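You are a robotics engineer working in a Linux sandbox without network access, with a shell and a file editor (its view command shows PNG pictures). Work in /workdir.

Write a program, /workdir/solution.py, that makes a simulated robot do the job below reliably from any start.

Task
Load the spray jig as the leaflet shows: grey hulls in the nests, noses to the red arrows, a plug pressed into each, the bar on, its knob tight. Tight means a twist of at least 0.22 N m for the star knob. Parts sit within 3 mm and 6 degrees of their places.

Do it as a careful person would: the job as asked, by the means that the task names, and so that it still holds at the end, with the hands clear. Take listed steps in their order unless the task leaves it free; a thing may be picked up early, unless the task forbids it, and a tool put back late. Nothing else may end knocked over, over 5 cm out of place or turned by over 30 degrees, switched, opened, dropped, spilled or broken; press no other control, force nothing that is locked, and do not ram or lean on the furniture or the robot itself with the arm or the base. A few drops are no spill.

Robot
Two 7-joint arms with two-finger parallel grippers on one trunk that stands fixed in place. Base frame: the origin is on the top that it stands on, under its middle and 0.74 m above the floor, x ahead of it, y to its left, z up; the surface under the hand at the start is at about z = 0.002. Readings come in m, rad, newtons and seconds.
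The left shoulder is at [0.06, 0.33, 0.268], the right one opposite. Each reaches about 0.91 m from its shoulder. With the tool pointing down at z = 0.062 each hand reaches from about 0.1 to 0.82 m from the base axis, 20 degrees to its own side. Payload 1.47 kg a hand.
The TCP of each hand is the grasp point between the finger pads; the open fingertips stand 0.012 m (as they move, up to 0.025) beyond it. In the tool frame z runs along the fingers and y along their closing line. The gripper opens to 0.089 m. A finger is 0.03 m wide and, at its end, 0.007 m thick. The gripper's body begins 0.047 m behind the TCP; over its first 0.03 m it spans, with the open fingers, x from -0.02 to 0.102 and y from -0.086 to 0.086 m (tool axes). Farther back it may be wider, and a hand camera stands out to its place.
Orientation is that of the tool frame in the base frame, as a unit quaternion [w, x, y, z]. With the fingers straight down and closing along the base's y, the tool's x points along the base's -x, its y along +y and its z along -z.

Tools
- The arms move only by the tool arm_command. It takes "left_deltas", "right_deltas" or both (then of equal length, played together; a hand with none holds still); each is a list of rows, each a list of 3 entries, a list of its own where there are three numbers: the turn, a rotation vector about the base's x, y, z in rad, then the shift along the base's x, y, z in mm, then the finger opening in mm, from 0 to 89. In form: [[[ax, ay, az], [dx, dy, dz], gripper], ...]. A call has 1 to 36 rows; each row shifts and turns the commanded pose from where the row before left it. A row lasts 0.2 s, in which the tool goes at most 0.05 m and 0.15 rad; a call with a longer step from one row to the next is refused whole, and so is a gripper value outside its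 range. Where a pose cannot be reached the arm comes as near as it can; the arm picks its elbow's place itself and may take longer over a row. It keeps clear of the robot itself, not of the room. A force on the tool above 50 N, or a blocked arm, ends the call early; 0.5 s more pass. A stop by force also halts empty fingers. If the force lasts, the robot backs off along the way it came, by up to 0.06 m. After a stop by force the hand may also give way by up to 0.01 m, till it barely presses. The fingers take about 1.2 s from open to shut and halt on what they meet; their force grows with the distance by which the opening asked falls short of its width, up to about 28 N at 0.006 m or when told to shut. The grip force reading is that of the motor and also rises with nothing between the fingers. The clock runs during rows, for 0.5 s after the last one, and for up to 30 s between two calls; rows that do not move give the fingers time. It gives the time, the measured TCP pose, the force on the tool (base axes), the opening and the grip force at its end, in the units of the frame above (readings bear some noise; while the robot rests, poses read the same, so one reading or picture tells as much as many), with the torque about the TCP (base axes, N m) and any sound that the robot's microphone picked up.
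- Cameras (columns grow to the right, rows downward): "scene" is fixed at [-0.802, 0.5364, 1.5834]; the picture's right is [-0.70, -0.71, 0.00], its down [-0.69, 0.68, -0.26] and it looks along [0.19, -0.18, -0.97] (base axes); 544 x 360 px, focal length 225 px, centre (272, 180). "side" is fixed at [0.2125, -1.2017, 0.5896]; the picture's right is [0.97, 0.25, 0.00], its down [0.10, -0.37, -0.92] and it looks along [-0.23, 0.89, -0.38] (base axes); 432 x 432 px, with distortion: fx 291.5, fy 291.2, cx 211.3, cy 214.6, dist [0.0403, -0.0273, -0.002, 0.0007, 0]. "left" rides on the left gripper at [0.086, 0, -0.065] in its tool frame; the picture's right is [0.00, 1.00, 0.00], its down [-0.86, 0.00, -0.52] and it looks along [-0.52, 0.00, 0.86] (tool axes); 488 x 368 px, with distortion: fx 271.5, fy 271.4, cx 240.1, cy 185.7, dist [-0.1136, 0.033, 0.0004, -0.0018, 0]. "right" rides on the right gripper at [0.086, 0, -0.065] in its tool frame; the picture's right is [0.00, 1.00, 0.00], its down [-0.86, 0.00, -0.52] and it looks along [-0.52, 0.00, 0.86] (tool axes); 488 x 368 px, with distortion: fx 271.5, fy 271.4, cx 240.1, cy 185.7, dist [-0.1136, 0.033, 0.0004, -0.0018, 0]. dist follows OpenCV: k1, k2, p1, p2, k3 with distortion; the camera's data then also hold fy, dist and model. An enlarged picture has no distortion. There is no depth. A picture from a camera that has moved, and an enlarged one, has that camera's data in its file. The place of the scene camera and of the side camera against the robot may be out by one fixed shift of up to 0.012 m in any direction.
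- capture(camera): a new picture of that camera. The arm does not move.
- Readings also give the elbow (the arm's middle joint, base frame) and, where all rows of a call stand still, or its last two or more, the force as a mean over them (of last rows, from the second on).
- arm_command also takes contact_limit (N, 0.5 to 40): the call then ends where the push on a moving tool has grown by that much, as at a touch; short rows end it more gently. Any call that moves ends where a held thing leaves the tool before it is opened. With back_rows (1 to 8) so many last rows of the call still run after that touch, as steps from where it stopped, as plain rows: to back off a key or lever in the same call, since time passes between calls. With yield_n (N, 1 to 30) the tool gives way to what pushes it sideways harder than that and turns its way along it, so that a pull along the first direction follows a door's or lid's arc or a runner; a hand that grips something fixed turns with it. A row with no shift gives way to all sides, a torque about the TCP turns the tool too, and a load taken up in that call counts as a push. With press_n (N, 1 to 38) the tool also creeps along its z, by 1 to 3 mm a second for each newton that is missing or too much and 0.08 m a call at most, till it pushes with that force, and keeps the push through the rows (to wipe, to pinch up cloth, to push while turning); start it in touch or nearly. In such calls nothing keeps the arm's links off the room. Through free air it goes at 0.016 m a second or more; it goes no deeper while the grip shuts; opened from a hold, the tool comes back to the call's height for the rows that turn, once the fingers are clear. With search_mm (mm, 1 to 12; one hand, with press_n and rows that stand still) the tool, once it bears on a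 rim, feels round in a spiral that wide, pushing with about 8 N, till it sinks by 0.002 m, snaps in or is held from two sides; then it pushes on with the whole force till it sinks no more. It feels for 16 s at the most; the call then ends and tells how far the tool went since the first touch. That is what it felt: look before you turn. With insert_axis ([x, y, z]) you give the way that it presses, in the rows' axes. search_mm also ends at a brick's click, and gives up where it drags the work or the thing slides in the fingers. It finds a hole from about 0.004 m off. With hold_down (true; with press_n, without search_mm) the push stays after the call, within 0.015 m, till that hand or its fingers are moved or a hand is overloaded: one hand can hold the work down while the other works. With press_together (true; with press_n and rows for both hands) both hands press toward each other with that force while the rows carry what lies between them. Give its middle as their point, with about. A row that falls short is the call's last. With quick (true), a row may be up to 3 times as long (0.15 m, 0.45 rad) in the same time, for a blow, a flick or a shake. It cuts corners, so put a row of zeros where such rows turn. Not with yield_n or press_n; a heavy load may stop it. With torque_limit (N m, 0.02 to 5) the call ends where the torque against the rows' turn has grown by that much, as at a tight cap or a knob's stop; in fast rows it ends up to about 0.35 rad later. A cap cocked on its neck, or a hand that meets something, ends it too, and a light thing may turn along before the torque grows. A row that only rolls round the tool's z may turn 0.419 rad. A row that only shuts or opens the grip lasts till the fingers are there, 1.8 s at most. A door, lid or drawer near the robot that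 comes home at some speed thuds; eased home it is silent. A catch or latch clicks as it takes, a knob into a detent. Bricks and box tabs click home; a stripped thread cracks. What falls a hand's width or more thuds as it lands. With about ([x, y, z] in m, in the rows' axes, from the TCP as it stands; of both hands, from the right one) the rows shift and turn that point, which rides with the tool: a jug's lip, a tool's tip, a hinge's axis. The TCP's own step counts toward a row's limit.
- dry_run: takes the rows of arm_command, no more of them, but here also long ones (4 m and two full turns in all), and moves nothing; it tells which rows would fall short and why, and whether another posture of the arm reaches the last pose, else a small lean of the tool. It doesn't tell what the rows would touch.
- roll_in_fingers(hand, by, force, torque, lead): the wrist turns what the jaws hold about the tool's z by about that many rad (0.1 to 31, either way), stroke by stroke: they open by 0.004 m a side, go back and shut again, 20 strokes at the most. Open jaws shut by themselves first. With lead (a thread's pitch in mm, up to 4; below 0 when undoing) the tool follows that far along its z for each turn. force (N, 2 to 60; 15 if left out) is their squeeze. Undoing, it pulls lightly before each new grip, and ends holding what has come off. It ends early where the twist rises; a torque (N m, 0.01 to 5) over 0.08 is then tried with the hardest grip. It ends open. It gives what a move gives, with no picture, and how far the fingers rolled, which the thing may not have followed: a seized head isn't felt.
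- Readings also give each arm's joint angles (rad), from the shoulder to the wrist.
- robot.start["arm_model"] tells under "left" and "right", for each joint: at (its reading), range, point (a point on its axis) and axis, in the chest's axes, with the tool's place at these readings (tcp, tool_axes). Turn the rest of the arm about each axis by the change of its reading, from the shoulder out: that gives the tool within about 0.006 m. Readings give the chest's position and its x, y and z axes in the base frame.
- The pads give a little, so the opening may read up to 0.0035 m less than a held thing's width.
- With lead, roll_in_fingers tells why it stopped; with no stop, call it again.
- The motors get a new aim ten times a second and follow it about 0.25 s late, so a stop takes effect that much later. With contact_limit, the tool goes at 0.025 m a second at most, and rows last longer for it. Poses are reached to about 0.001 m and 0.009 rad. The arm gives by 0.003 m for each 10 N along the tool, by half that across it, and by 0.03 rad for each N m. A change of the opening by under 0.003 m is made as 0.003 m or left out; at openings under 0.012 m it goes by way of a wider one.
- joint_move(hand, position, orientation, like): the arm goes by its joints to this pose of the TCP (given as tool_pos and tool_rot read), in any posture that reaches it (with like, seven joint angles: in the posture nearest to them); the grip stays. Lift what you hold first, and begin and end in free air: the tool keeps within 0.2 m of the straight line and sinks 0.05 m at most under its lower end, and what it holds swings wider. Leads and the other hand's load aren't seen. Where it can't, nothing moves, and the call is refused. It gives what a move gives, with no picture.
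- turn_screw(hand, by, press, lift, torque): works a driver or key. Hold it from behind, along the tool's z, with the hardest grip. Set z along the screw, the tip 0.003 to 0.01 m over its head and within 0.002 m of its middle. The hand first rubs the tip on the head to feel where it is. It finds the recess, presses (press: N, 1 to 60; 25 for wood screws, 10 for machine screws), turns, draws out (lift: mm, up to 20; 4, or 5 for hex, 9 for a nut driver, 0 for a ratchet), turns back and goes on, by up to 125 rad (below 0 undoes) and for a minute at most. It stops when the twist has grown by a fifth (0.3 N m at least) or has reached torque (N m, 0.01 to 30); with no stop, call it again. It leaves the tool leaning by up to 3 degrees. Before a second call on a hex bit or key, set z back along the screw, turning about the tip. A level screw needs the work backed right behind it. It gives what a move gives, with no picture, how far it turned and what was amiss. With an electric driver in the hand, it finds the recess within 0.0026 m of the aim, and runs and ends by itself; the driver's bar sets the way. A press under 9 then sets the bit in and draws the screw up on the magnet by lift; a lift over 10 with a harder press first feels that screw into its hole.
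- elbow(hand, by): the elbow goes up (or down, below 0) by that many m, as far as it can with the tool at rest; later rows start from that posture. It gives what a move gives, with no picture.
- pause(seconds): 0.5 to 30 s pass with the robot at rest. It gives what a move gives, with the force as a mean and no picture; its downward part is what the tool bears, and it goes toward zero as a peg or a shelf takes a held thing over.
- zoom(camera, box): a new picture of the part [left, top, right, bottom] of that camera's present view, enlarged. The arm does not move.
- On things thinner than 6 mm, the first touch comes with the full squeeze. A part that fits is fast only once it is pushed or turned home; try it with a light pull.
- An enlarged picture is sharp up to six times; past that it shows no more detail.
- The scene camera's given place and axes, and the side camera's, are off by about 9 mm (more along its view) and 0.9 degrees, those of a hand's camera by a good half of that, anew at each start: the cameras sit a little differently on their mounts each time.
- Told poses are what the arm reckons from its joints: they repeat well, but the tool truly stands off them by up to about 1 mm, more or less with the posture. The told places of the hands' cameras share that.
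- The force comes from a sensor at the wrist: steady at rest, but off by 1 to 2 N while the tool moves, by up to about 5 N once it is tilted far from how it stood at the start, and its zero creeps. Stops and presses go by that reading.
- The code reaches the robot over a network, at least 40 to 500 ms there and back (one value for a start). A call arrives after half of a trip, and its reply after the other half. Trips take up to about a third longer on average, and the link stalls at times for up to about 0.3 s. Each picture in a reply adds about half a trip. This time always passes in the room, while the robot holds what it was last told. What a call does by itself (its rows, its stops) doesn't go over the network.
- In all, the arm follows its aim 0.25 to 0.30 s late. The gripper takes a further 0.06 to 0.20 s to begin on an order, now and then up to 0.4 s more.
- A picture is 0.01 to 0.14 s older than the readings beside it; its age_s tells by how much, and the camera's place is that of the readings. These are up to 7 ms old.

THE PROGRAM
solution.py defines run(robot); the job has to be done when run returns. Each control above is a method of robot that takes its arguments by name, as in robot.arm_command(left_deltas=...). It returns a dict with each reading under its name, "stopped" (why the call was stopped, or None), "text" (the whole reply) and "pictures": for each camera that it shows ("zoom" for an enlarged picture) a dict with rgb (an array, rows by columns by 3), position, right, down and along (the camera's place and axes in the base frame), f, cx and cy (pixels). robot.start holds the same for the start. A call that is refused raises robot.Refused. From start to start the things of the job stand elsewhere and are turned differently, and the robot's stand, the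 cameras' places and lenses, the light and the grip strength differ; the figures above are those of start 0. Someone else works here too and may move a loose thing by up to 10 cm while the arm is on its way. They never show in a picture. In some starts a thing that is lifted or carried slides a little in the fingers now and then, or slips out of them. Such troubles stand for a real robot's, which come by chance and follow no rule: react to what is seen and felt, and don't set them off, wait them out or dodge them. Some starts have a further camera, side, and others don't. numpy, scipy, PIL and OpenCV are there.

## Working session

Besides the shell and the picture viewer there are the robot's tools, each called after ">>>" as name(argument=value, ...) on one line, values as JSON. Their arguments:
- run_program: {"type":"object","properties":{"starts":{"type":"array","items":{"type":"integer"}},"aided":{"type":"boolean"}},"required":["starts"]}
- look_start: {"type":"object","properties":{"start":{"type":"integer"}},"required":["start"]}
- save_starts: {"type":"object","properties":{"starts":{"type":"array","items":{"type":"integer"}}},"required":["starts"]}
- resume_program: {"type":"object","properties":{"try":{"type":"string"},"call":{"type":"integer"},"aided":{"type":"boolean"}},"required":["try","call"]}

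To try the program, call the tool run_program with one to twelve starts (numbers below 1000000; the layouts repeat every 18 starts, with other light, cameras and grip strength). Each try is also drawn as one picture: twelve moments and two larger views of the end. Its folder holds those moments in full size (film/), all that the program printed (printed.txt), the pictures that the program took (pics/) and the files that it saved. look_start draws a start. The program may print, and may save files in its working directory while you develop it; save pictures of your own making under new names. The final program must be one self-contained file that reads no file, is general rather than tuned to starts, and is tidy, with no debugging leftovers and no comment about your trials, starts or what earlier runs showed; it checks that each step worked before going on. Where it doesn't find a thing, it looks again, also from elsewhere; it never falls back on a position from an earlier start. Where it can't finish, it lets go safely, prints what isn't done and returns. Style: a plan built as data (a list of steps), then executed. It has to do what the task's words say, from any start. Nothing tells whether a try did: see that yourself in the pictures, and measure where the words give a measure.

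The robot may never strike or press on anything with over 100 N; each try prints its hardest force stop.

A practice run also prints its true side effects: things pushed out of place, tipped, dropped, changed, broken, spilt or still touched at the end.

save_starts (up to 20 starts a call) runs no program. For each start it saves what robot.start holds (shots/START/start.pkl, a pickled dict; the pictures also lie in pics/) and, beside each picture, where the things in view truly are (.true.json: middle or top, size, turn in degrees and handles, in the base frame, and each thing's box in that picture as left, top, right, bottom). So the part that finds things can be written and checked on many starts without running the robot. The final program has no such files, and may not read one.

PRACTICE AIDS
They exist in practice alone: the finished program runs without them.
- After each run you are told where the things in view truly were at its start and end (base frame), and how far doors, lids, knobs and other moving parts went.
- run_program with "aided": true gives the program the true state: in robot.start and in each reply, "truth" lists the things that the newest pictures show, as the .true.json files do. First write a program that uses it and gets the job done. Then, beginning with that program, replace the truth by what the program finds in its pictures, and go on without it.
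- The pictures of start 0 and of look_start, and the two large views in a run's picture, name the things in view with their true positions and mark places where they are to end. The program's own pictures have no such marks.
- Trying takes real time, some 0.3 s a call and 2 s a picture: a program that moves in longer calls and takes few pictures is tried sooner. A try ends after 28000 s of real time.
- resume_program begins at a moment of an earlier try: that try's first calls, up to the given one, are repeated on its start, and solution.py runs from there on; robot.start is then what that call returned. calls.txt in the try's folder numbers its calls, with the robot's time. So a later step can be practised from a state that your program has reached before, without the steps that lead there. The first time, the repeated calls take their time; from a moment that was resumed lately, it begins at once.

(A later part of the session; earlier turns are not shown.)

>>> run_program(starts=[0,1,6,9], aided=true)

```text
start 0: the program ran to its end; ended at 290 s after 189 calls; force stops 0; side effects: none; picture: runs/019_start0/film.png
truly, at the start (base frame, m): primed hull middle [0.313, 0.486, 0.017], turned -70.0 degrees; primed hull middle [0.338, 0.408, 0.017], turned -75.0 degrees; primed hull middle [0.456, -0.237, 0.017], turned 100.0 degrees; primed hull middle [0.468, -0.318, 0.017], turned -84.0 degrees; clamp bar middle [0.438, 0.065, 0.008], turned -96.0 degrees; masking plug middle [0.224, 0.372, 0.015], turned -72.0 degrees; masking plug middle [0.338, -0.254, 0.015], turned -82.0 degrees; masking plug middle [0.349, -0.335, 0.015], turned -82.0 degrees; star knob middle [0.158, -0.115, 0.011], turned 157.0 degrees; blue kitting tray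 middle [0.283, 0.434, 0.007], turned -72.0 degrees; leaflet middle [0.599, 0.06, 0.133], turned -91.0 degrees
truly, at the end (base frame, m): primed hull middle [0.319, 0.18, 0.021], turned -90.0 degrees; primed hull middle [0.321, 0.105, 0.021], turned -90.0 degrees; primed hull middle [0.318, -0.059, 0.021], turned -90.0 degrees; primed hull middle [0.32, 0.015, 0.021], turned -90.0 degrees; clamp bar middle [0.438, 0.065, 0.008], turned -96.0 degrees; masking plug middle [0.317, 0.105, 0.033], turned -102.0 degrees; masking plug middle [0.316, 0.015, 0.033], turned -51.0 degrees; masking plug middle [0.314, -0.059, 0.033], turned -21.0 degrees; star knob middle [0.158, -0.115, 0.011], turned 157.0 degrees; blue kitting tray middle [0.418, -0.284, 0.007], turned -82.0 degrees; leaflet middle [0.599, 0.06, 0.133], turned -91.0 degrees; shipping label middle [0.209, -0.66, 0.075], turned -90.0 degrees; label feeder middle [0.235, -0.66, 0.038], turned -90.0 degrees; blue kitting tray middle [0.283, 0.434, 0.007], turned -72.0 degrees
 0.2, 0.0] w59.7  
   #185 pic65 l look<look_at<overlook<search
      sight hull [313.0 181.6 3.4] yaw -179.8 up(0.0,0.0,1.00) agree 0.72 | true [0.319, 0.18, 0.021] yaw -90.0 tilt 0 err [-3.   1.6 -6.9]
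      sight plug [314.5 -73.7 2.8] yaw 0.0 up(0.0,0.0,1.00) agree 0.81 | true [0.314, -0.059, 0.033] yaw -21.0 tilt 0 err [  0.5 -14.7 -21.2]
      sight plug [315.6 7.0 3.3] yaw 0.0 up(0.0,0.0,1.00) agree 0.86 | true [0.316, 0.015, 0.033] yaw -51.0 tilt 0 err [ -0.4  -8.  -20.7]
      sight plug [317.0 105.3 3.3] yaw 0.0 up(0.0,0.0,1.00) agree 0.56 | true [0.317, 0.105, 0.033] yaw -102.0 tilt 0 err [  0.    0.3 -20.7]
      sight bar [435.8 65.6 3.4] yaw -95.0 up(0.0,0.0,1.00) agree 0.80 | true [0.438, 0.065, 0.008] yaw -96.0 tilt 0 err [-2.2  0.6  1.4]
      sight knob [159.4 -116.5 2.3] yaw 37.9 up(0.0,0.0,1.00) agree 0.83 | true [0.158, -0.115, 0.011] yaw 157.0 tilt 0 err [ 1.4 -1.5  1.8]
plug in hull 2: the plug is out of reach
   #186 284s l follow<recover [273.4 136.4 249.9] [138.8  22.8  -0.1] q[ 0.73 -1.05  0.01  2.88  0.    0.92  0.02] E[-111  482  459] F[0.4, 0.2, 0.0] w59.7  
   #187 285s l travel<look_at<overlook<search [273.4 136.4 249.9] [138.8  22.8  -0.1] q[ 0.73 -1.05  0.01  2.88  0.    0.92  0.02] E[-111  482  459] F[0.3, 0.1, 0.0] w59.7  
   #188 pic66 l look<look_at<overlook<search
      sight hull [313.0 181.5 2.9] yaw -179.7 up(0.0,0.0,1.00) agree 0.72 | true [0.319, 0.18, 0.021] yaw -90.0 tilt 0 err [-3.   1.6 -7.3]
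      sight plug [314.5 -74.1 2.8] yaw 0.0 up(0.0,0.0,1.00) agree 0.87 | true [0.314, -0.059, 0.033] yaw -21.0 tilt 0 err [  0.5 -15.1 -21.2]
      sight plug [315.7 7.0 3.3] yaw 0.0 up(0.0,0.0,1.00) agree 0.86 | true [0.316, 0.015, 0.033] yaw -51.0 tilt 0 err [ -0.3  -8.  -20.7]
      sight plug [317.0 105.5 3.3] yaw 0.0 up(0.0,0.0,1.00) agree 0.59 | true [0.317, 0.105, 0.033] yaw -102.0 tilt 0 err [  0.    0.5 -20.7]
      sight bar [435.7 65.3 3.5] yaw -95.0 up(0.0,0.0,1.00) agree 0.84 | true [0.438, 0.065, 0.008] yaw -96.0 tilt 0 err [-2.3  0.3  1.5]
      sight knob [159.2 -116.8 1.9] yaw 37.9 up(0.0,0.0,1.00) agree 0.88 | true [0.158, -0.115, 0.011] yaw 157.0 tilt 0 err [ 1.2 -1.8  1.4]
plug in hull 2: the plug is out of reach
   #189 290s l follow<recover [273.4 136.4 249.9] [138.8  22.8  -0.1] q[ 0.73 -1.05  0.01  2.88  0.    0.92  0.02] E[-111  482  459] F[0.3, 0.2, 0.1] w59.7  
Not done: plug in hull 2; plug in hull 1; bar on its posts; knob tight; hands clear
END real 317s cpu 21s robot 290s calls 189 pics 67

start 1: the program ran to its end; ended at 526 s after 297 calls; force stops 0; side effects: none; picture: runs/019_start1/film.png
truly, at the start (base frame, m): primed hull middle [0.37, 0.366, 0.017], turned -111.0 degrees; primed hull middle [0.338, 0.291, 0.017], turned -116.0 degrees; primed hull middle [0.38, -0.288, 0.017], turned 103.0 degrees; primed hull middle [0.395, -0.369, 0.017], turned -81.0 degrees; clamp bar middle [0.455, -0.004, 0.008], turned -87.0 degrees; masking plug middle [0.262, -0.311, 0.015], turned -79.0 degrees; masking plug middle [0.277, -0.391, 0.015], turned -79.0 degrees; star knob middle [0.022, -0.182, 0.011], turned 49.0 degrees; blue kitting tray middle [0.312, 0.346, 0.007], turned -113.0 degrees; leaflet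 middle [0.598, 0.01, 0.133], turned -90.0 degrees; blue kitting tray middle [0.343, -0.337, 0.007], turned -79.0 degrees
truly, at the end (base frame, m): primed hull middle [0.32, 0.129, 0.021], turned -90.0 degrees; primed hull middle [0.32, 0.056, 0.021], turned -90.0 degrees; primed hull middle [0.32, -0.035, 0.021], turned -90.0 degrees; primed hull middle [0.321, -0.109, 0.021], turned -90.0 degrees; clamp bar middle [0.315, 0.009, 0.048], turned -90.0 degrees; masking plug middle [0.316, 0.056, 0.033], turned 158.0 degrees; masking plug middle [0.316, 0.129, 0.033], turned -143.0 degrees; masking plug middle [0.316, -0.035, 0.033], turned -19.0 degrees; masking plug middle [0.317, -0.109, 0.033], turned -21.0 degrees; star knob middle [0.022, -0.182, 0.011], turned 49.0 degrees; blue kitting tray middle [0.343, -0.337, 0.007], turned -79.0 degrees; blue kitting tray middle [0.312, 0.346, 0.007], turned -113.0 degrees; shipping label middle [0.209, -0.71, 0.075], turned -90.0 degrees; label feeder middle [0.235, -0.71, 0.038], turned -90.0 degrees
rch
   #293 516s l travel<park<use<look_at [350.7 441.2 249.8] [-158.8   -0.2   -0.2] q[-0.35 -0.56 -0.01  2.49 -0.01  1.22  0.01] E[-45 292 544] F[0.0, -0.2, 0.1] w30.8  
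   #294 520s r travel<look_at<overlook<search [ 156.9 -205.4  241.8] [-48.3  22.9   0.3] q[ 0.3  -1.19 -0.    2.83  0.36  1.67 -1.99] E[-182 -405  425] F[-1.6, 0.7, -0.5] w60.4  
   #295 pic95 r look<look_at<overlook<search
      sight knob [23.3 -182.9 1.8] yaw -8.1 up(0.0,0.0,1.00) agree 0.97 | true [0.022, -0.182, 0.011] yaw 49.0 tilt 0 err [ 1.3 -0.9  1.3]
   #296 525s r travel<park<use<look_at [ 350.6 -419.4  249.8] [162.9  -0.   -0.2] q[-0.29 -0.59 -0.01  2.51 -0.    1.22  0.  ] E[ -56 -296  540] F[-0.4, 0.1, 0.4] w60.4  
   #297 joint_move REFUSED it found no way there; nothing moved
CRASH Traceback (most recent call last):
  File "solution.py", line 1266, in run
    _run(_Proxy(robot))
    ~~~~^^^^^^^^^^^^^^^
  File "solution.py", line 1178, in run
    step.action(job, *step.arguments)
    ~~~~~~~~~~~^^^^^^^^^^^^^^^^^^^^^^
  File "solution.py", line 1126, in lay_bar
    arm = self.load(BAR, seat, (-0.13, 0, 0))
  File "solution.py", line 1086, in load
    arm = self.pick(shape, seat, carry(self.jig, near))
  File "solution.py", line 994, in pick
    arm, own, grasp = self.choose(shape, self.search(shape, near), seat)
                                         ~~~~~~~~~~~^^^^^^^^^^^^^
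  File "solution.py", line 945, in search
    view = self.overlook(arm, spot, 0.34)
  File "solution.py", line 890, in overlook
    return self.look_at(arm, spot, distance, angles)
           ~~~~~~~~~~~~^^^^^^^^^^^^^^^^^^^^^^^^^^^^^
  File "solution.py", line 885, in look_at
    self.use(arm).travel(poses, self.blocks())
    ~~~~~~~~~~~~~~~~~~~~^^^^^^^^^^^^^^^^^^^^^^
  File "solution.py", line 746, in travel
    self.arrive(pose, self.read(self.robot.joint_move(
                                ~~~~~~~~~~~~~~~~~~~~~^
        hand=self.name, position=pose[:3, 3].tolist(), orientation=[w, x, y, z],
        ^^^^^^^^^^^^^^^^^^^^^^^^^^^^^^^^^^^^^^^^^^^^^^^^^^^^^^^^^^^^^^^^^^^^^^^^
        like=angles.tolist())))
        ^^^^^^^^^^^^^^^^^^^^^
  File "solution.py", line 1210, in call
    try: r = f(**a)
             ~^^^^^
           ~~~~~~~~~~~~^^
Refused: it found no way there; nothing moved

END real 596s cpu 28s robot 525s calls 297 pics 96

start 6: the program ran to its end; ended at 295 s after 194 calls; force stops 0; side effects: none; picture: runs/019_start6/film.png
truly, at the start (base frame, m): primed hull middle [0.418, 0.328, 0.017], turned -82.0 degrees; primed hull middle [0.426, 0.246, 0.017], turned -87.0 degrees; primed hull middle [0.324, -0.352, 0.017], turned 84.0 degrees; primed hull middle [0.312, -0.433, 0.017], turned -100.0 degrees; clamp bar middle [0.462, -0.058, 0.008], turned -89.0 degrees; masking plug middle [0.299, 0.316, 0.015], turned -84.0 degrees; masking plug middle [0.307, 0.234, 0.015], turned -84.0 degrees; masking plug middle [0.205, -0.334, 0.015], turned -98.0 degrees; masking plug middle [0.193, -0.415, 0.015], turned -98.0 degrees; star knob middle [0.188, -0.129, 0.011], turned 15.0 degrees; blue kitting tray middle [0.377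, 0.282, 0.007], turned -84.0 degrees; blue kitting tray middle [0.274, -0.386, 0.007], turned -98.0 degrees; leaflet middle [0.638, -0.049, 0.133], turned -89.0 degrees
truly, at the end (base frame, m): primed hull middle [0.369, 0.08, 0.021], turned -90.0 degrees; primed hull middle [0.369, 0.005, 0.021], turned -90.0 degrees; primed hull middle [0.369, -0.16, 0.021], turned -90.0 degrees; primed hull middle [0.37, -0.085, 0.021], turned -90.0 degrees; clamp bar middle [0.462, -0.058, 0.008], turned -89.0 degrees; masking plug middle [0.299, 0.316, 0.015], turned -84.0 degrees; masking plug middle [0.307, 0.234, 0.015], turned -84.0 degrees; masking plug middle [0.205, -0.334, 0.015], turned -98.0 degrees; masking plug middle [0.366, -0.085, 0.033], turned -40.0 degrees; star knob middle [0.188, -0.129, 0.011], turned 15.0 degrees; blue kitting tray middle [0.377, 0.282, 0.007], turned -84.0 degrees; blue kitting tray middle [0.274, -0.386, 0.007], turned -98.0 degrees; shipping label middle [0.259, -0.76, 0.075], turned -90.0 degrees; label feeder middle [0.285, -0.76, 0.038], turned -90.0 degrees; green model box middle [0.074, -0.72, 0.021], turned -2.0 degrees
   #189 pic55 r look<inspect<press_plug
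      fit inspect plug x1 [365.8 -85.7 24.1] yaw -179.5 up(0.0,0.0,1.00) moved [ 0.4 -0.7  0. ] agree [0.91] | true [0.366, -0.085, 0.033] yaw -40.0 tilt 0 err [-0.2 -0.7  0.1]
done: plug in hull 3
   #190 290s r travel<look_at<overlook<search [ 327.8 -381.6  244.7] [169.4  22.9  -0.2] q[-0.18 -1.14 -0.01  2.92 -0.    0.96 -0.  ] E[-180 -285  438] F[-0.2, 0.1, 0.2] w59.5  
   #191 pic56 r look<look_at<overlook<search
      sight hull [362.9 -154.2 3.0] yaw -180.0 up(0.0,0.0,1.00) agree 0.78 | true [0.369, -0.16, 0.021] yaw -90.0 tilt 0 err [-3.1  5.8 -7.3]
      sight plug [203.1 -334.6 2.7] yaw 0.0 up(0.0,0.0,1.00) agree 0.73 | true [0.205, -0.334, 0.015] yaw -98.0 tilt 0 err [-1.9 -0.6 -3.3]
   #192 293s r travel<park<use<pick [ 350.4 -470.7  249.9] [154.2  -0.2  -0.1] q[-0.46 -0.52  0.    2.46  0.    1.2  -0.  ] E[ -30 -286  548] F[-0.1, -0.1, 0.3] w59.5  
   #193 294s l set_fingers<pick<load<press_plug [349.7 389.4 249.9] [-168.7    0.1   -0.1] q[-0.19 -0.63 -0.01  2.53 -0.01  1.23  0.  ] E[-67 306 536] F[-0.1, -0.2, -0.3] w42.0  
   #194 joint_move REFUSED it found no way there; nothing moved
CRASH Traceback (most recent call last):
  File "solution.py", line 1266, in run
    _run(_Proxy(robot))
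    ~~~~^^^^^^^^^^^^^^^
  File "solution.py", line 1178, in run
    step.action(job, *step.arguments)
    ~~~~~~~~~~~^^^^^^^^^^^^^^^^^^^^^^
  File "solution.py", line 1113, in press_plug
    arm = self.load(PLUG, raised(seat, 1.4 * MM), (0.05, np.sign(y) * 0.35, 0))
  File "solution.py", line 1086, in load
    arm = self.pick(shape, seat, carry(self.jig, near))
  File "solution.py", line 998, in pick
    arm.travel([grasp.tool], self.blocks())
    ~~~~~~~~~~^^^^^^^^^^^^^^^^^^^^^^^^^^^^^
  File "solution.py", line 746, in travel
    self.arrive(pose, self.read(self.robot.joint_move(
                                ~~~~~~~~~~~~~~~~~~~~~^
        hand=self.name, position=pose[:3, 3].tolist(), orientation=[w, x, y, z],
        ^^^^^^^^^^^^^^^^^^^^^^^^^^^^^^^^^^^^^^^^^^^^^^^^^^^^^^^^^^^^^^^^^^^^^^^^
        like=angles.tolist())))
        ^^^^^^^^^^^^^^^^^^^^^
  File "solution.py", line 1210, in call
    try: r = f(**a)
             ~^^^^^
           ~~~~~~~~~~~~^^
Refused: it found no way there; nothing moved

END real 321s cpu 13s robot 294s calls 194 pics 57

start 9: the program ran to its end; ended at 350 s after 232 calls; force stops 0; side effects: none; picture: runs/019_start9/film.png
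truly, at the start (base frame, m): primed hull middle [0.321, 0.483, 0.017], turned -77.0 degrees; primed hull middle [0.336, 0.403, 0.017], turned -82.0 degrees; primed hull middle [0.479, -0.179, 0.017], turned 92.0 degrees; primed hull middle [0.479, -0.261, 0.017], turned -92.0 degrees; clamp bar middle [0.478, 0.139, 0.008], turned -89.0 degrees; masking plug middle [0.203, 0.461, 0.015], turned -79.0 degrees; masking plug middle [0.219, 0.38, 0.015], turned -79.0 degrees; masking plug middle [0.359, -0.18, 0.015], turned -90.0 degrees; masking plug middle [0.359, -0.262, 0.015], turned -90.0 degrees; star knob middle [0.108, -0.02, 0.011], turned 122.0 degrees; blue kitting tray middle [0.285, 0.434, 0.007], turned -79.0 degrees; leaflet middle [0.638, 0.142, 0.133], turned -89.0 degrees; blue kitting tray middle [0.434, -0.22, 0.007], turned -90.0 degrees
truly, at the end (base frame, m): primed hull middle [0.368, 0.23, 0.021], turned -90.0 degrees; primed hull middle [0.369, 0.156, 0.021], turned -90.0 degrees; primed hull middle [0.369, -0.01, 0.021], turned -90.0 degrees; primed hull middle [0.369, 0.064, 0.021], turned -90.0 degrees; clamp bar middle [0.478, 0.139, 0.008], turned -89.0 degrees; masking plug middle [0.203, 0.461, 0.015], turned -79.0 degrees; masking plug middle [0.219, 0.38, 0.015], turned -79.0 degrees; masking plug middle [0.36, -0.179, 0.015], turned -90.0 degrees; masking plug middle [0.36, -0.262, 0.015], turned -80.0 degrees; star knob middle [0.108, -0.02, 0.011], turned 122.0 degrees; blue kitting tray middle [0.435, -0.22, 0.007], turned -90.0 degrees; blue kitting tray middle [0.285, 0.434, 0.007], turned -79.0 degrees; label feeder middle [0.285, -0.61, 0.038], turned -90.0 degrees; shipping label middle [0.259, -0.61, 0.075], turned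 -90.0 degrees; green model box middle [0.074, -0.57, 0.021], turned -2.0 degrees
6, -0.262, 0.015] yaw -80.0 tilt 0 err [-1.4  0.4 -1.9]
   #221 334s r set_fingers<pick<load<press_plug [ 358.5 -261.5   35.6] [180.    0.   -0.2] q[ 0.2  -0.1   0.02  2.83  0.02  0.41  0.21] E[  81 -324  565] F[-0.1, 0.1, -0.1] w24.6  
   #222 pic73 r look<see_grip<pick<load
      fit see_grip plug x1 [356.8 -261.4 3.2] yaw 0.0 up(0.9,-0.2,1.00) moved [-1.8 -0.  -0.9] agree [1.0] | true [0.36, -0.262, 0.015] yaw -80.0 tilt 1 err [-3.   0.6 -2.8]
   #223 336s r follow<pick<load<press_plug [ 358.6 -261.6  109.5] [180.    0.   -0.2] q[ 0.2  -0.36  0.02  2.78  0.02  0.73  0.21] E[   5 -340  560] F[0.0, 0.0, -0.5] w24.6  
   #224 pic74 r look<see_grip<regard<pick
      fit see_grip plug x1 [356.8 -261.5 77.0] yaw 0.0 up(0.6,-0.2,1.00) moved [-1.9 -0.  -1. ] agree [1.0] | true [0.36, -0.262, 0.089] yaw -80.0 tilt 1 err [-3.1  0.5 -3. ]
plug in hull 3: the right arm can't get there
   #225 338s r follow<recover [ 358.6 -261.5  109.5] [180.    0.   -0.2] q[ 0.2  -0.36  0.02  2.78  0.02  0.73  0.21] E[   5 -340  560] F[0.0, 0.1, -0.5] w24.6  
   #226 339s r travel<bring<put_aside<recover [ 358.6 -261.5  109.5] [180.    0.   -0.2] q[ 0.2  -0.36  0.02  2.78  0.02  0.73  0.21] E[   5 -340  560] F[-0.1, 0.0, -0.5] w24.6  
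   #227 pic75 r look<see_grip<regard<bring
      fit see_grip plug x1 [356.8 -261.4 77.0] yaw 0.0 up(0.6,-0.2,1.00) moved [-1.9  0.  -1. ] agree [1.0] | true [0.36, -0.262, 0.089] yaw -80.0 tilt 1 err [-3.1  0.6 -3. ]
   #228 341s r follow<put_aside<recover [ 358.6 -261.8   70.2] [-180.     0.1    0.2] q[ 0.2  -0.24  0.03  2.82  0.01  0.56  0.22] E[  41 -332  565] F[0.2, 0.0, -0.4] w24.6  
   #229 345s r feel<put_aside<recover [ 358.3 -261.5   35.4] [-180.     0.1    0.2] q[ 0.19 -0.1   0.04  2.83  0.    0.41  0.23] E[  81 -324  565] F[-0.2, 0.0, 0.5] w24.6 TOUCH 
   #230 346s r set_fingers<release<put_aside<recover [ 358.3 -261.5   35.3] [-180.     0.1    0.2] q[ 0.19 -0.1   0.04  2.83  0.    0.41  0.23] E[  81 -324  565] F[0.2, 0.1, -0.3] w35.1  
   #231 348s r follow<release<put_aside<recover [ 357.8 -261.7  102.2] [180.   -0.1   0.1] q[ 0.2  -0.34  0.03  2.79  0.01  0.7   0.22] E[  11 -338  562] F[-0.1, 0.1, -0.4] w35.1  
   #232 350s r follow<recover [ 357.9 -261.7  102.1] [180.   -0.1   0.1] q[ 0.2  -0.34  0.03  2.79  0.01  0.7   0.22] E[  11 -338  562] F[-0.2, 0.1, -0.3] w35.1  
Not done: plug in hull 3; plug in hull 4; plug in hull 2; plug in hull 1; bar on its posts; knob tight; hands clear
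END real 399s cpu 17s robot 350s calls 232 pics 76
```

```bash
cd /workdir && ls && wc -l src/*.py && cat src/a_geometry.py src/b_view.py src/c_fit.py
```

```text
a.png
b.png
build.py
d0.npy
dev.py
devtail.py
geo.py
m1.png
m2.png
mont.py
old
pics
pm.py
runs
shots
solution.py
src
start0
t_ba.py
t_d.py
t_f.py
t_j.py
t_list.py
t_m.py
t_mont.py
t_or.py
t_w.py
vt.py
x1.py
x2.py
x3.py
x4.py
   90 src/a_geometry.py
  114 src/b_view.py
  119 src/c_fit.py
   56 src/d_shapes.py
  102 src/e_find.py
   59 src/f_room.py
  214 src/g_arm.py
   65 src/h_grasp.py
  357 src/i_job.py
 1176 total
"""Load the spray jig: four hulls, a plug in each, the clamp bar, the star knob.

Everything is found with the hand cameras. Each camera's mount is first calibrated on the
jig's red arrows; parts are then located by fitting models of their edges to the pictures.
Lengths are in m and angles in rad; a pose is a 4 x 4 matrix in the base frame.
"""
from collections import namedtuple
from dataclasses import dataclass
from itertools import permutations, product

import cv2
import numpy as np
from scipy.ndimage import gaussian_filter1d
from scipy.optimize import least_squares
from scipy.spatial.transform import Rotation

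MM = 0.001
DEG = np.pi / 180
UP = np.array([0.0, 0.0, 1.0])


class Trouble(Exception):
    """A move or a check did not work out; the step may be tried again."""


# ---------------------------------------------------------------- geometry

def turn(x=0.0, y=0.0, z=0.0):
    """The rotation matrix of a rotation vector."""
    return Rotation.from_rotvec([x, y, z]).as_matrix()


def frame(position=(0, 0, 0), axes=np.eye(3)):
    pose = np.eye(4)
    pose[:3, :3], pose[:3, 3] = axes, position
    return pose


def carry(pose, points):
    """Points given in a pose's own frame, in the frame that the pose is given in."""
    return np.asarray(points, float) @ pose[:3, :3].T + pose[:3, 3]


def unit(vectors):
    return vectors / np.maximum(np.linalg.norm(vectors, axis=-1, keepdims=True), 1e-12)


def wrap(angle):
    return (angle + np.pi) % (2 * np.pi) - np.pi


def heading(vector):
    return np.arctan2(vector[1], vector[0])


def toward(angle):
    return np.array([np.cos(angle), np.sin(angle), 0.0])


def tilt(pose):
    """How far a pose's z leans from straight up."""
    return np.arccos(np.clip(pose[2, 2], -1, 1))


def angle_between(a, b):
    return Rotation.from_matrix(a[:3, :3].T @ b[:3, :3]).magnitude()


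def between(a, b, share):
    """The pose that share of the way from a to b."""
    spin = Rotation.from_matrix(b[:3, :3] @ a[:3, :3].T).as_rotvec()
    return frame(a[:3, 3] + share * (b - a)[:3, 3], turn(*share * spin) @ a[:3, :3])


def apart(a, b):
    """The level distance between two points."""
    return np.hypot(a[0] - b[0], a[1] - b[1])


def ring(radius, z, count=48, lobe=0.0):
    """Points round the z axis; `lobe` is the height of six lobes, two of them along y."""
    angle = np.arange(count) * 2 * np.pi / count
    radius = radius - lobe * np.cos(6 * angle)
    return np.c_[radius * np.cos(angle), radius * np.sin(angle), np.full(count, z)]


def box(xs, ys, zs):
    return np.array([(x, y, z) for x in xs for y in ys for z in zs], float)


# ---------------------------------------------------------------- pictures

PAD_HALF = 16 * MM                              # half the width of a finger
WHITE = 190                                     # the bright level that pictures are scaled to
CHANNELS = {"light": (0.3, 0.5, 0.2), "dark": (0, -1, 0),
            "red": (1, -0.5, -0.5), "blue": (-0.5, -0.5, 1)}


def fingertip(opening):
    """How far the fingertips stand beyond the TCP; they swing on 55 mm links."""
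    return np.sqrt(0.055 ** 2 - (opening / 2 - 0.009) ** 2) - 0.030


def finger_blocks(opening):
    """The corners of the fingers and their links, as convex blocks in the tool frame."""
    tip, half = fingertip(opening), opening / 2
    for side in (-1, 1):
        pad = box((-PAD_HALF, PAD_HALF), (half, half + 0.007), (tip - 0.042, tip))
        back = box((-0.009, 0.009), (half + 0.007, half + 0.013), (tip - 0.042, tip - 0.008))
        joint = box((-PAD_HALF, PAD_HALF), (half, half + 0.016), (tip - 0.052, tip - 0.042))
        knuckle = box((-0.008, 0.008), (half / 2 + 0.04, half / 2 + 0.063), (-0.06, -0.048))
        for block in (np.r_[pad, back], np.r_[joint, knuckle]):
            yield block * (1, side, 1)


class View:
    """A picture of a hand camera; `camera` is that camera's pose in the tool frame."""

    def __init__(self, picture, tool, opening, camera):
        self.rgb = np.asarray(picture["rgb"], np.float32)
        self.rgb *= np.clip(WHITE / np.percentile(self.rgb.max(axis=2), 95), 0.7, 2.5)
        self.focal = np.array([picture["f"], picture.get("fy", picture["f"])])
        self.middle = np.array([picture["cx"], picture["cy"]]) - 0.5
        self.lens = np.array(picture.get("dist", np.zeros(5)), float)
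        self.tool, self.opening = tool, opening
        self.channels = {name: self.rgb @ np.float32(mix) for name, mix in CHANNELS.items()}
        self.remount(camera)

    def remount(self, camera):
        self.pose = self.tool @ camera
        self.eye = self.pose[:3, 3]
        self._free = None

    def project(self, points):
        local = (points - self.eye) @ self.pose[:3, :3]
        depth = np.maximum(local[..., 2], 1e-3)
        x, y = np.clip(local[..., 0] / depth, -3, 3), np.clip(local[..., 1] / depth, -3, 3)
        k1, k2, p1, p2, k3 = self.lens
        r2 = x * x + y * y
        radial = 1 + r2 * (k1 + r2 * (k2 + r2 * k3))
        bent = np.stack([x * radial + 2 * p1 * x * y + p2 * (r2 + 2 * x * x),
                         y * radial + 2 * p2 * x * y + p1 * (r2 + 2 * y * y)], axis=-1)
        return bent * self.focal + self.middle

    def cast(self, pixels, z):
        """Where the pixels' rays meet the level z."""
        flat = (np.asarray(pixels, float).reshape(-1, 1, 2) - self.middle) / self.focal
        flat = cv2.undistortPointsIter(flat, np.eye(3), self.lens, None, None, (3, 20, 1e-9))
        rays = np.c_[flat[:, 0], np.ones(len(flat))] @ self.pose[:3, :3].T
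        return self.eye + rays * (z - self.eye[2]) / np.minimum(rays[:, 2:], -1e-3)

    def sample(self, image, points):
        """An image of this view's size, read at a grid of points in space."""
        pixels = self.project(points).astype(np.float32)
        return cv2.remap(image, pixels[..., 0], pixels[..., 1], cv2.INTER_LINEAR)

    @property
    def free(self):
        """1 where the picture shows the room, 0 at its border and on the hand's fingers."""
        if self._free is None:
            self._free = np.zeros(self.rgb.shape[:2], np.float32)
            self._free[2:-2, 2:-2] = 1
            for block in finger_blocks(self.opening):
                corners = self.project(carry(self.tool, block)).round().astype(np.int32)
                cv2.fillConvexPoly(self._free, cv2.convexHull(corners), 0)
        return self._free

    def shows(self, points):
        return self.sample(self.free, np.reshape(points, (1, -1, 3)))[0] > 0.99

    def plan(self, z, cell=1 * MM, span=0.36):
        """The picture as seen from above on the level z: (points, colours, where known)."""
        middle = self.cast([np.array(self.rgb.shape[1::-1]) / 2], z)[0]
        steps = np.arange(-span, span, cell)
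        points = np.stack(np.meshgrid(middle[0] + steps, middle[1] + steps, [z]), axis=-1)[:, :, 0]
        return points, self.sample(self.rgb, points), self.sample(self.free, points) > 0.99


def is_red(rgb):
    return rgb[..., 0] > 1.35 * np.maximum(rgb[..., 1], rgb[..., 2]) + 6


def is_blue(rgb):
    return (rgb[..., 2] > 1.5 * rgb[..., 0] + 10) & (rgb[..., 2] > 1.2 * rgb[..., 1] + 4)


def is_green(rgb):
    return (rgb[..., 1] > 1.15 * rgb[..., 0] + 2) & (rgb[..., 1] > 1.04 * rgb[..., 2])


def disc(size):
    return cv2.getStructuringElement(cv2.MORPH_ELLIPSE, (size, size))


def patches(mask, least, most):
    """The connected patches of a mask with an area in that range, each as its indices."""
    count, labels, stats, _ = cv2.connectedComponentsWithStats(mask.astype(np.uint8))
    for label in range(1, count):
        left, top, width, height, area = stats[label]
        if least <= area <= most:
            rows, columns = np.nonzero(labels[top:top + height, left:left + width] == label)
            yield rows + top, columns + left


# ---------------------------------------------------------------- fitting shapes to pictures

# Edge points, each with the direction along the edge and the one across it. A "line" is thin
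# and dark, a "hole" is dark on its inner side, an "outline" is a solid's edge against the room.
Edges = namedtuple("Edges", "kind points along across")


def straights(kind, segments, z, spacing=2 * MM):
    """Level edges between points given in mm; an outline runs anticlockwise."""
    points, along = [], []
    for start, end in np.array(segments, float) * MM:
        count = max(2, round(np.linalg.norm(end - start) / spacing))
        points += [(*point, z) for point in np.linspace(start, end, count)]
        along += [(*unit(end - start), 0)] * count
    return Edges(kind, np.array(points), np.array(along), np.cross(along, UP))


def holes(radius, z, xs=(0,)):
    outward = np.tile(ring(1, 0, round(radius * 6000)), (len(xs), 1))
    middles = np.repeat([(x, 0, z) for x in xs], len(outward) // len(xs), axis=0)
    return Edges("hole", middles + radius * outward, np.cross(UP, outward), outward)


def outlines(solids, view):
    """The edges that convex solids, given as point clouds, show against their background."""
    pixels = [view.project(solid).astype(np.float32) for solid in solids]
    corners = [cv2.convexHull(shown, returnPoints=False)[:, 0] for shown in pixels]
    for index, solid in enumerate(solids):
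        loop = solid[np.r_[corners[index], corners[index][0]]]
        way = np.r_[0, np.cumsum(np.linalg.norm(np.diff(loop, axis=0), axis=1))]
        stations = np.arange(0.5 * MM, way[-1], max(1.2 * MM, way[-1] / 250))
        side = np.searchsorted(way, stations) - 1
        along = unit(loop[side + 1] - loop[side])
        points = loop[side] + along * (stations - way[side])[:, None]
        keep = np.ones(len(points), bool)
        for other in set(range(len(solids))) - {index}:
            polygon = pixels[other][corners[other]]
            keep &= [cv2.pointPolygonTest(polygon, tuple(pixel), True) < -1
                     for pixel in view.project(points)]
        if keep.any():
            across = np.cross(along, points - view.eye)
            yield Edges("outline", points[keep], along[keep], across[keep])


def edges_in_view(shape, pose, view):
    """The edges of a shape at that pose which face the camera."""
    if not shape.marks:
        yield from outlines([carry(pose, solid) for solid in shape.solids], view)
    elif (view.eye - pose[:3, 3]) @ pose[:3, 2] > 0:
        for kind, points, along, across in shape.marks:
            points, axes = carry(pose, points), pose[:3, :3].T
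            along, across = along @ axes, across @ axes
            near = np.sum(across * unit(view.eye - points), axis=1) > -0.25
            keep = near if kind == "hole" else slice(None)
            yield Edges(kind, points[keep], along[keep], across[keep])


def measure(shape, edges, view, reach):
    """Search across each edge point for the edge itself: (points, normals, offsets, found)."""
    rays = edges.points - view.eye
    normals = unit(np.cross(edges.along, rays))
    normals *= np.sign(np.sum(normals * edges.across, axis=1))[:, None]
    blur = max(np.median(np.linalg.norm(rays, axis=1)) / view.focal[0], 0.25 * MM)
    step = blur / 2
    count = int(reach / step) + 1
    offsets = np.arange(-count - 6, count + 7) * step
    grid = edges.points[:, None] + offsets[:, None] * normals[:, None]
    image = view.channels[shape.colour if edges.kind == "outline" else "light"]
    profile = np.mean([view.sample(image, grid + shift * edges.along[:, None])
                       for shift in (-0.6 * MM, 0, 0.6 * MM)], axis=0)
    if edges.kind == "line":
        response, least = 4 * gaussian_filter1d(profile, 2, order=2), 0.4
    else:
        sign = 1 if edges.kind == "hole" else -1
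        response, least = 2 * sign * gaussian_filter1d(profile, 2, order=1), 2.5
    free = view.sample(view.free, grid) > 0.99
    response = np.where(free[:, :-6] & free[:, 6:], response[:, 3:-3], 0)[:, 2:-2]
    offsets = offsets[5:-5]
    best = 1 + np.argmax((response * np.exp(-0.3 * (offsets / reach) ** 2))[:, 1:-1], axis=1)
    before, peak, after = (response[np.arange(len(best)), best + k] for k in (-1, 0, 1))
    fine = np.clip((before - after) / np.minimum(2 * (before - 2 * peak + after), -1e-6), -1, 1)
    shown = free[:, count + 3] & free[:, count + 9]
    found = (peak > least) & (peak >= 0.9 * np.maximum(before, after))
    return edges.points[shown], normals[shown], (offsets[best] + fine * step)[shown], found[shown]


def measure_all(shape, pose, views, reach):
    parts = [measure(shape, edges, view, reach) for view in views
             for edges in edges_in_view(shape, pose, view) if len(edges.points)]
    empty = np.zeros((0, 3)), np.zeros((0, 3)), np.zeros(0), np.zeros(0, bool)
    return [np.concatenate(column) for column in zip(empty, *parts)]


def agreement(shape, pose, view):
    """The share of a shape's visible edges that the picture shows where the pose has them."""
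    _, _, offsets, found = measure_all(shape, pose, [view], 2 * MM)
    slack = 0.35 * MM + 0.4 * np.linalg.norm(pose[:3, 3] - view.eye) / view.focal[0]
    return np.sum(found & (abs(offsets) < slack)) / max(len(found), 35)


def fit(shape, pose, views, slack, axes=np.eye(3), reach=4 * MM):
    """Refine a pose. `slack` is how far it may be off along and about each of `axes`."""
    slack, total = np.array(slack), np.zeros(6)
    for reach in (reach, reach, 3 * MM, 2 * MM, 1.5 * MM, 1.5 * MM):
        points, normals, offsets, found = measure_all(shape, pose, views, reach)
        points, normals, offsets = points[found], normals[found], offsets[found]
        pivot = carry(pose, shape.middle)
        slope = np.c_[normals @ axes, np.cross(points - pivot, normals) @ axes] * slack
        change = np.zeros(6)
        for scale in (reach, reach / 2, reach / 4, reach / 4):
            weight = 1 / (1 + ((offsets - slope @ change) / scale) ** 2) ** 2 / (1 * MM) ** 2
            change = np.linalg.solve(slope.T * weight @ slope + np.eye(6),
                                     slope.T * weight @ offsets - total)
        total += change
        shift, spin = (change * slack).reshape(2, 3) @ axes.T
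        pose = frame(pivot + shift, turn(*spin)) @ frame(-pivot) @ pose
    return pose
```

```bash
cd /workdir && cat src/d_shapes.py src/e_find.py
```

```text
# ---------------------------------------------------------------- the parts and the jig

@dataclass(eq=False)
class Shape:
    """A part as the cameras see it. Its origin is on its underside, on its hole or axis."""
    name: str
    solids: list            # convex point clouds
    colour: str             # the channel in which it stands out, if any
    marks: list             # Edges on its top; without any, it is known by its outline
    period: float           # the turn about z after which it looks the same; 0 if it is round

    @property
    def points(self):
        return np.vstack(self.solids)

    @property
    def cloud(self):
        """Points all through the box that holds it."""
        spans = zip(self.points.min(axis=0), self.points.max(axis=0))
        return box(*(np.linspace(low, high, 2 + int((high - low) / 0.012)) for low, high in spans))

    @property
    def middle(self):
        return np.array([0, 0, self.points[:, 2].max() / 2])


DECK = 21.5 * MM
GROOVES = ([((-50, y), (22, y)) for y in (-18, 18)] + [((-38.2, -15), (-38.2, 15))]
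           + [((x, 19 * side), (x, 23 * side))
              for x in (-43, -31.2, -16.3, -3.3, 10.5) for side in (-1, 1)])
HULL = Shape("hull", [box((-0.055, 0.045), (-0.0247, 0.0247), (0, DECK))], None,
             [holes(10.7 * MM, DECK), straights("line", GROOVES, DECK)], 2 * np.pi)        # nose along x
PLUG = Shape("plug", [np.r_[ring(0.012, 0.018), ring(0.013, 0.017), ring(0.013, 0.0063)],
                      np.r_[ring(0.0104, 0.006), ring(0.0102, 0.004), ring(0.0085, 0)]],
             "red", [], 0)
BAR_RIM = [((-178, -10), (178, -10)), ((180, -8), (180, 8)),
           ((178, 10), (-178, 10)), ((-180, 8), (-180, -8))]
BAR = Shape("bar", [box((-0.18, 0.18), (-0.01, 0.01), (0, 0.012))], "blue",
            [holes(4.9 * MM, 0.012, (-0.1685, 0, 0.1685)),
             straights("outline", BAR_RIM, 0.012, 4 * MM)], np.pi)
KNOB = Shape("knob", [np.r_[ring(0.0162, 0.021, lobe=0.0011), ring(0.0174, 0.019, lobe=0.0012),
                            ring(0.0174, 0.008, lobe=0.0012)],
                      np.r_[ring(0.0092, 0.008), ring(0.0092, 0)]], "dark", [], np.pi / 3)

# The jig's frame is on the table under the stud, with x pointing as the arrows do.
FLOOR = 3 * MM              # loose parts lie on the table, the mat or a tray: this high, +- 3 mm
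PLATE = 10 * MM
NESTS = (-0.120, -0.046, 0.046, 0.120)
ARROWS = np.array([(0.053, y, PLATE) for y in NESTS])
POSTS = np.array([(0, -0.1685, 0.059), (0, 0, 0.064), (0, 0.1685, 0.059)])
LEAFLET = -0.165            # the nearest that its front edge comes
WALL = -0.595               # the wall beside the bench
LOOKOUTS = [(-0.02, -0.35, 0), (-0.02, 0.35, 0), (0.16, 0, 0), (-0.07, 0, 0), (0.2, -0.17, 0),
            (0.2, 0.17, 0), (-0.1, -0.42, 0), (-0.1, 0.45, 0)]
# Until the jig has been seen, the arms move as if the wall and the leaflet were this near.
CRAMPED = frame((0.31, -0.05, 0), turn(z=np.pi))
# ---------------------------------------------------------------- finding things in a picture

def spot_arrows(view):
    """The middles of the small red triangles on the level of the jig's plate."""
    points, rgb, known = view.plan(PLATE)
    redness = rgb @ np.float32(CHANNELS["red"])
    for rows, columns in patches(is_red(rgb) & known, 90, 330):
        top, left = max(rows.min() - 4, 0), max(columns.min() - 4, 0)
        window = np.s_[top:rows.max() + 5, left:columns.max() + 5]
        if known[window].all():
            low, high = np.percentile(redness[window], (20, 95))
            weight = np.clip((redness[window] - low) / (high - low) - 0.25, 0, 0.5)
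            yield np.tensordot(weight, points[window], 2) / weight.sum()


def spot_jig(view):
    """The jig's pose and its four arrows as the view has them, or None."""
    arrows = np.array(list(spot_arrows(view)))
    for a, b in permutations(arrows, 2):
        pose = frame(axes=turn(z=heading(b - a) - np.pi / 2))
        pose[:3, 3] = (a + b) / 2 - carry(pose, ARROWS).mean(axis=0)
        gaps = np.linalg.norm(carry(pose, ARROWS)[:, None] - arrows, axis=2)
        if gaps.min(axis=1).max() < 8 * MM:
            beyond = view.sample(view.rgb, carry(pose, ARROWS + (0.03, 0, 0))[None])
            behind = view.sample(view.rgb, carry(pose, ARROWS - (0.03, 0, 0))[None])
            if is_green(beyond).sum() > is_green(behind).sum():
                return pose, arrows[gaps.argmin(axis=1)]
    return None


def groove_depth(view, poses):
    """How clearly the picture shows the grooves of a hull's deck at each of these poses."""
    grooves = HULL.marks[1]
    grids = [np.array([carry(pose, grooves.points + shift * grooves.across) for pose in poses])
             for shift in (-2 * MM, 0, 2 * MM)]
    side, groove, other = (view.sample(view.channels["light"], grid) for grid in grids)
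    shown = view.sample(view.free, grids[1]) > 0.99
    return np.mean(np.clip(np.minimum(side, other) - groove, -5, 10) * shown, axis=1)


def spot_hulls(view):
    """A hull is a dark hole amid grey; the grooves on its deck tell how it is turned."""
    points, rgb, known = view.plan(FLOOR + DECK)
    light = rgb @ np.float32(CHANNELS["light"])
    dark = light < 0.5 * cv2.morphologyEx(light, cv2.MORPH_CLOSE, np.ones((25, 25)))
    dark = cv2.morphologyEx(np.uint8(dark & known), cv2.MORPH_OPEN, disc(11))
    for patch in patches(dark, 200, 520):
        hole = points[patch].mean(axis=0) - (0, 0, DECK)
        rim = view.sample(view.rgb, hole + ring(0.015, DECK)[None])
        if np.mean(is_blue(rim) | is_green(rim)) < 0.15:
            poses = [frame(hole, turn(z=yaw * DEG)) for yaw in np.arange(0, 360, 1.5)]
            best = poses[np.argmax(groove_depth(view, poses))]
            yield [best, best @ frame(axes=turn(z=np.pi))]


def spot_plugs(view):
    points, rgb, known = view.plan(FLOOR + 0.012)
    for patch in patches(is_red(rgb) & known, 330, 1500):
        yield [frame(points[patch].mean(axis=0) - (0, 0, 0.012))]


def spot_bars(view):
    """The bar is a long blue strip; of its ends, only one need be in view."""
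    points, rgb, known = view.plan(FLOOR + 0.008, span=0.45)
    blue = np.uint8(is_blue(rgb) & known)
    wide = cv2.morphologyEx(blue, cv2.MORPH_OPEN, np.ones((41, 41)))
    wide = cv2.dilate(wide, np.ones((31, 31))) | cv2.dilate(np.uint8(~known), np.ones((9, 9)))
    for patch in patches(blue > wide, 2500, 16000):
        strip = points[patch] - (0, 0, 0.008)
        middle = strip.mean(axis=0)
        along = np.linalg.svd(strip - middle, full_matrices=False)[2][0]
        low, high = np.percentile((strip - middle) @ along, (0.3, 99.7))
        if high - low > 0.15 and len(strip) * MM ** 2 > 0.014 * (high - low):
            yield [frame(middle + shift * along, turn(z=heading(along)))
                   for shift in (low + 0.18, high - 0.18)]


def spot_knobs(view):
    points, rgb, known = view.plan(FLOOR + 0.014)
    dark = (rgb.max(axis=2) < 0.5 * WHITE) & ~is_green(rgb) & ~is_blue(rgb) & ~is_red(rgb)
    dark = cv2.morphologyEx(np.uint8(dark & known), cv2.MORPH_CLOSE, disc(5))
    for patch in patches(cv2.morphologyEx(dark, cv2.MORPH_OPEN, disc(25)), 600, 2600):
        middle = points[patch].mean(axis=0) - (0, 0, 0.014)
        yield [frame(middle, turn(z=yaw * DEG)) for yaw in (0, 20, 40)]


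SPOTTERS = {HULL: spot_hulls, PLUG: spot_plugs, BAR: spot_bars, KNOB: spot_knobs}


def lying(shape):
    """The slack for fitting a part that stands on the bench."""
    return 5 * MM, 5 * MM, 2 * MM, 0, 0, 0.1 * bool(shape.period)


def sight(shape, view):
    """The poses of all parts of that shape which a view shows standing upright."""
    for guesses in SPOTTERS[shape](view):
        poses = [fit(shape, guess, [view], lying(shape)) for guess in guesses]
        scores = [agreement(shape, pose, view) for pose in poses]
        best = np.argmax(groove_depth(view, poses) if shape is HULL else scores)
        if scores[best] > 0.5:
            yield poses[best]
```

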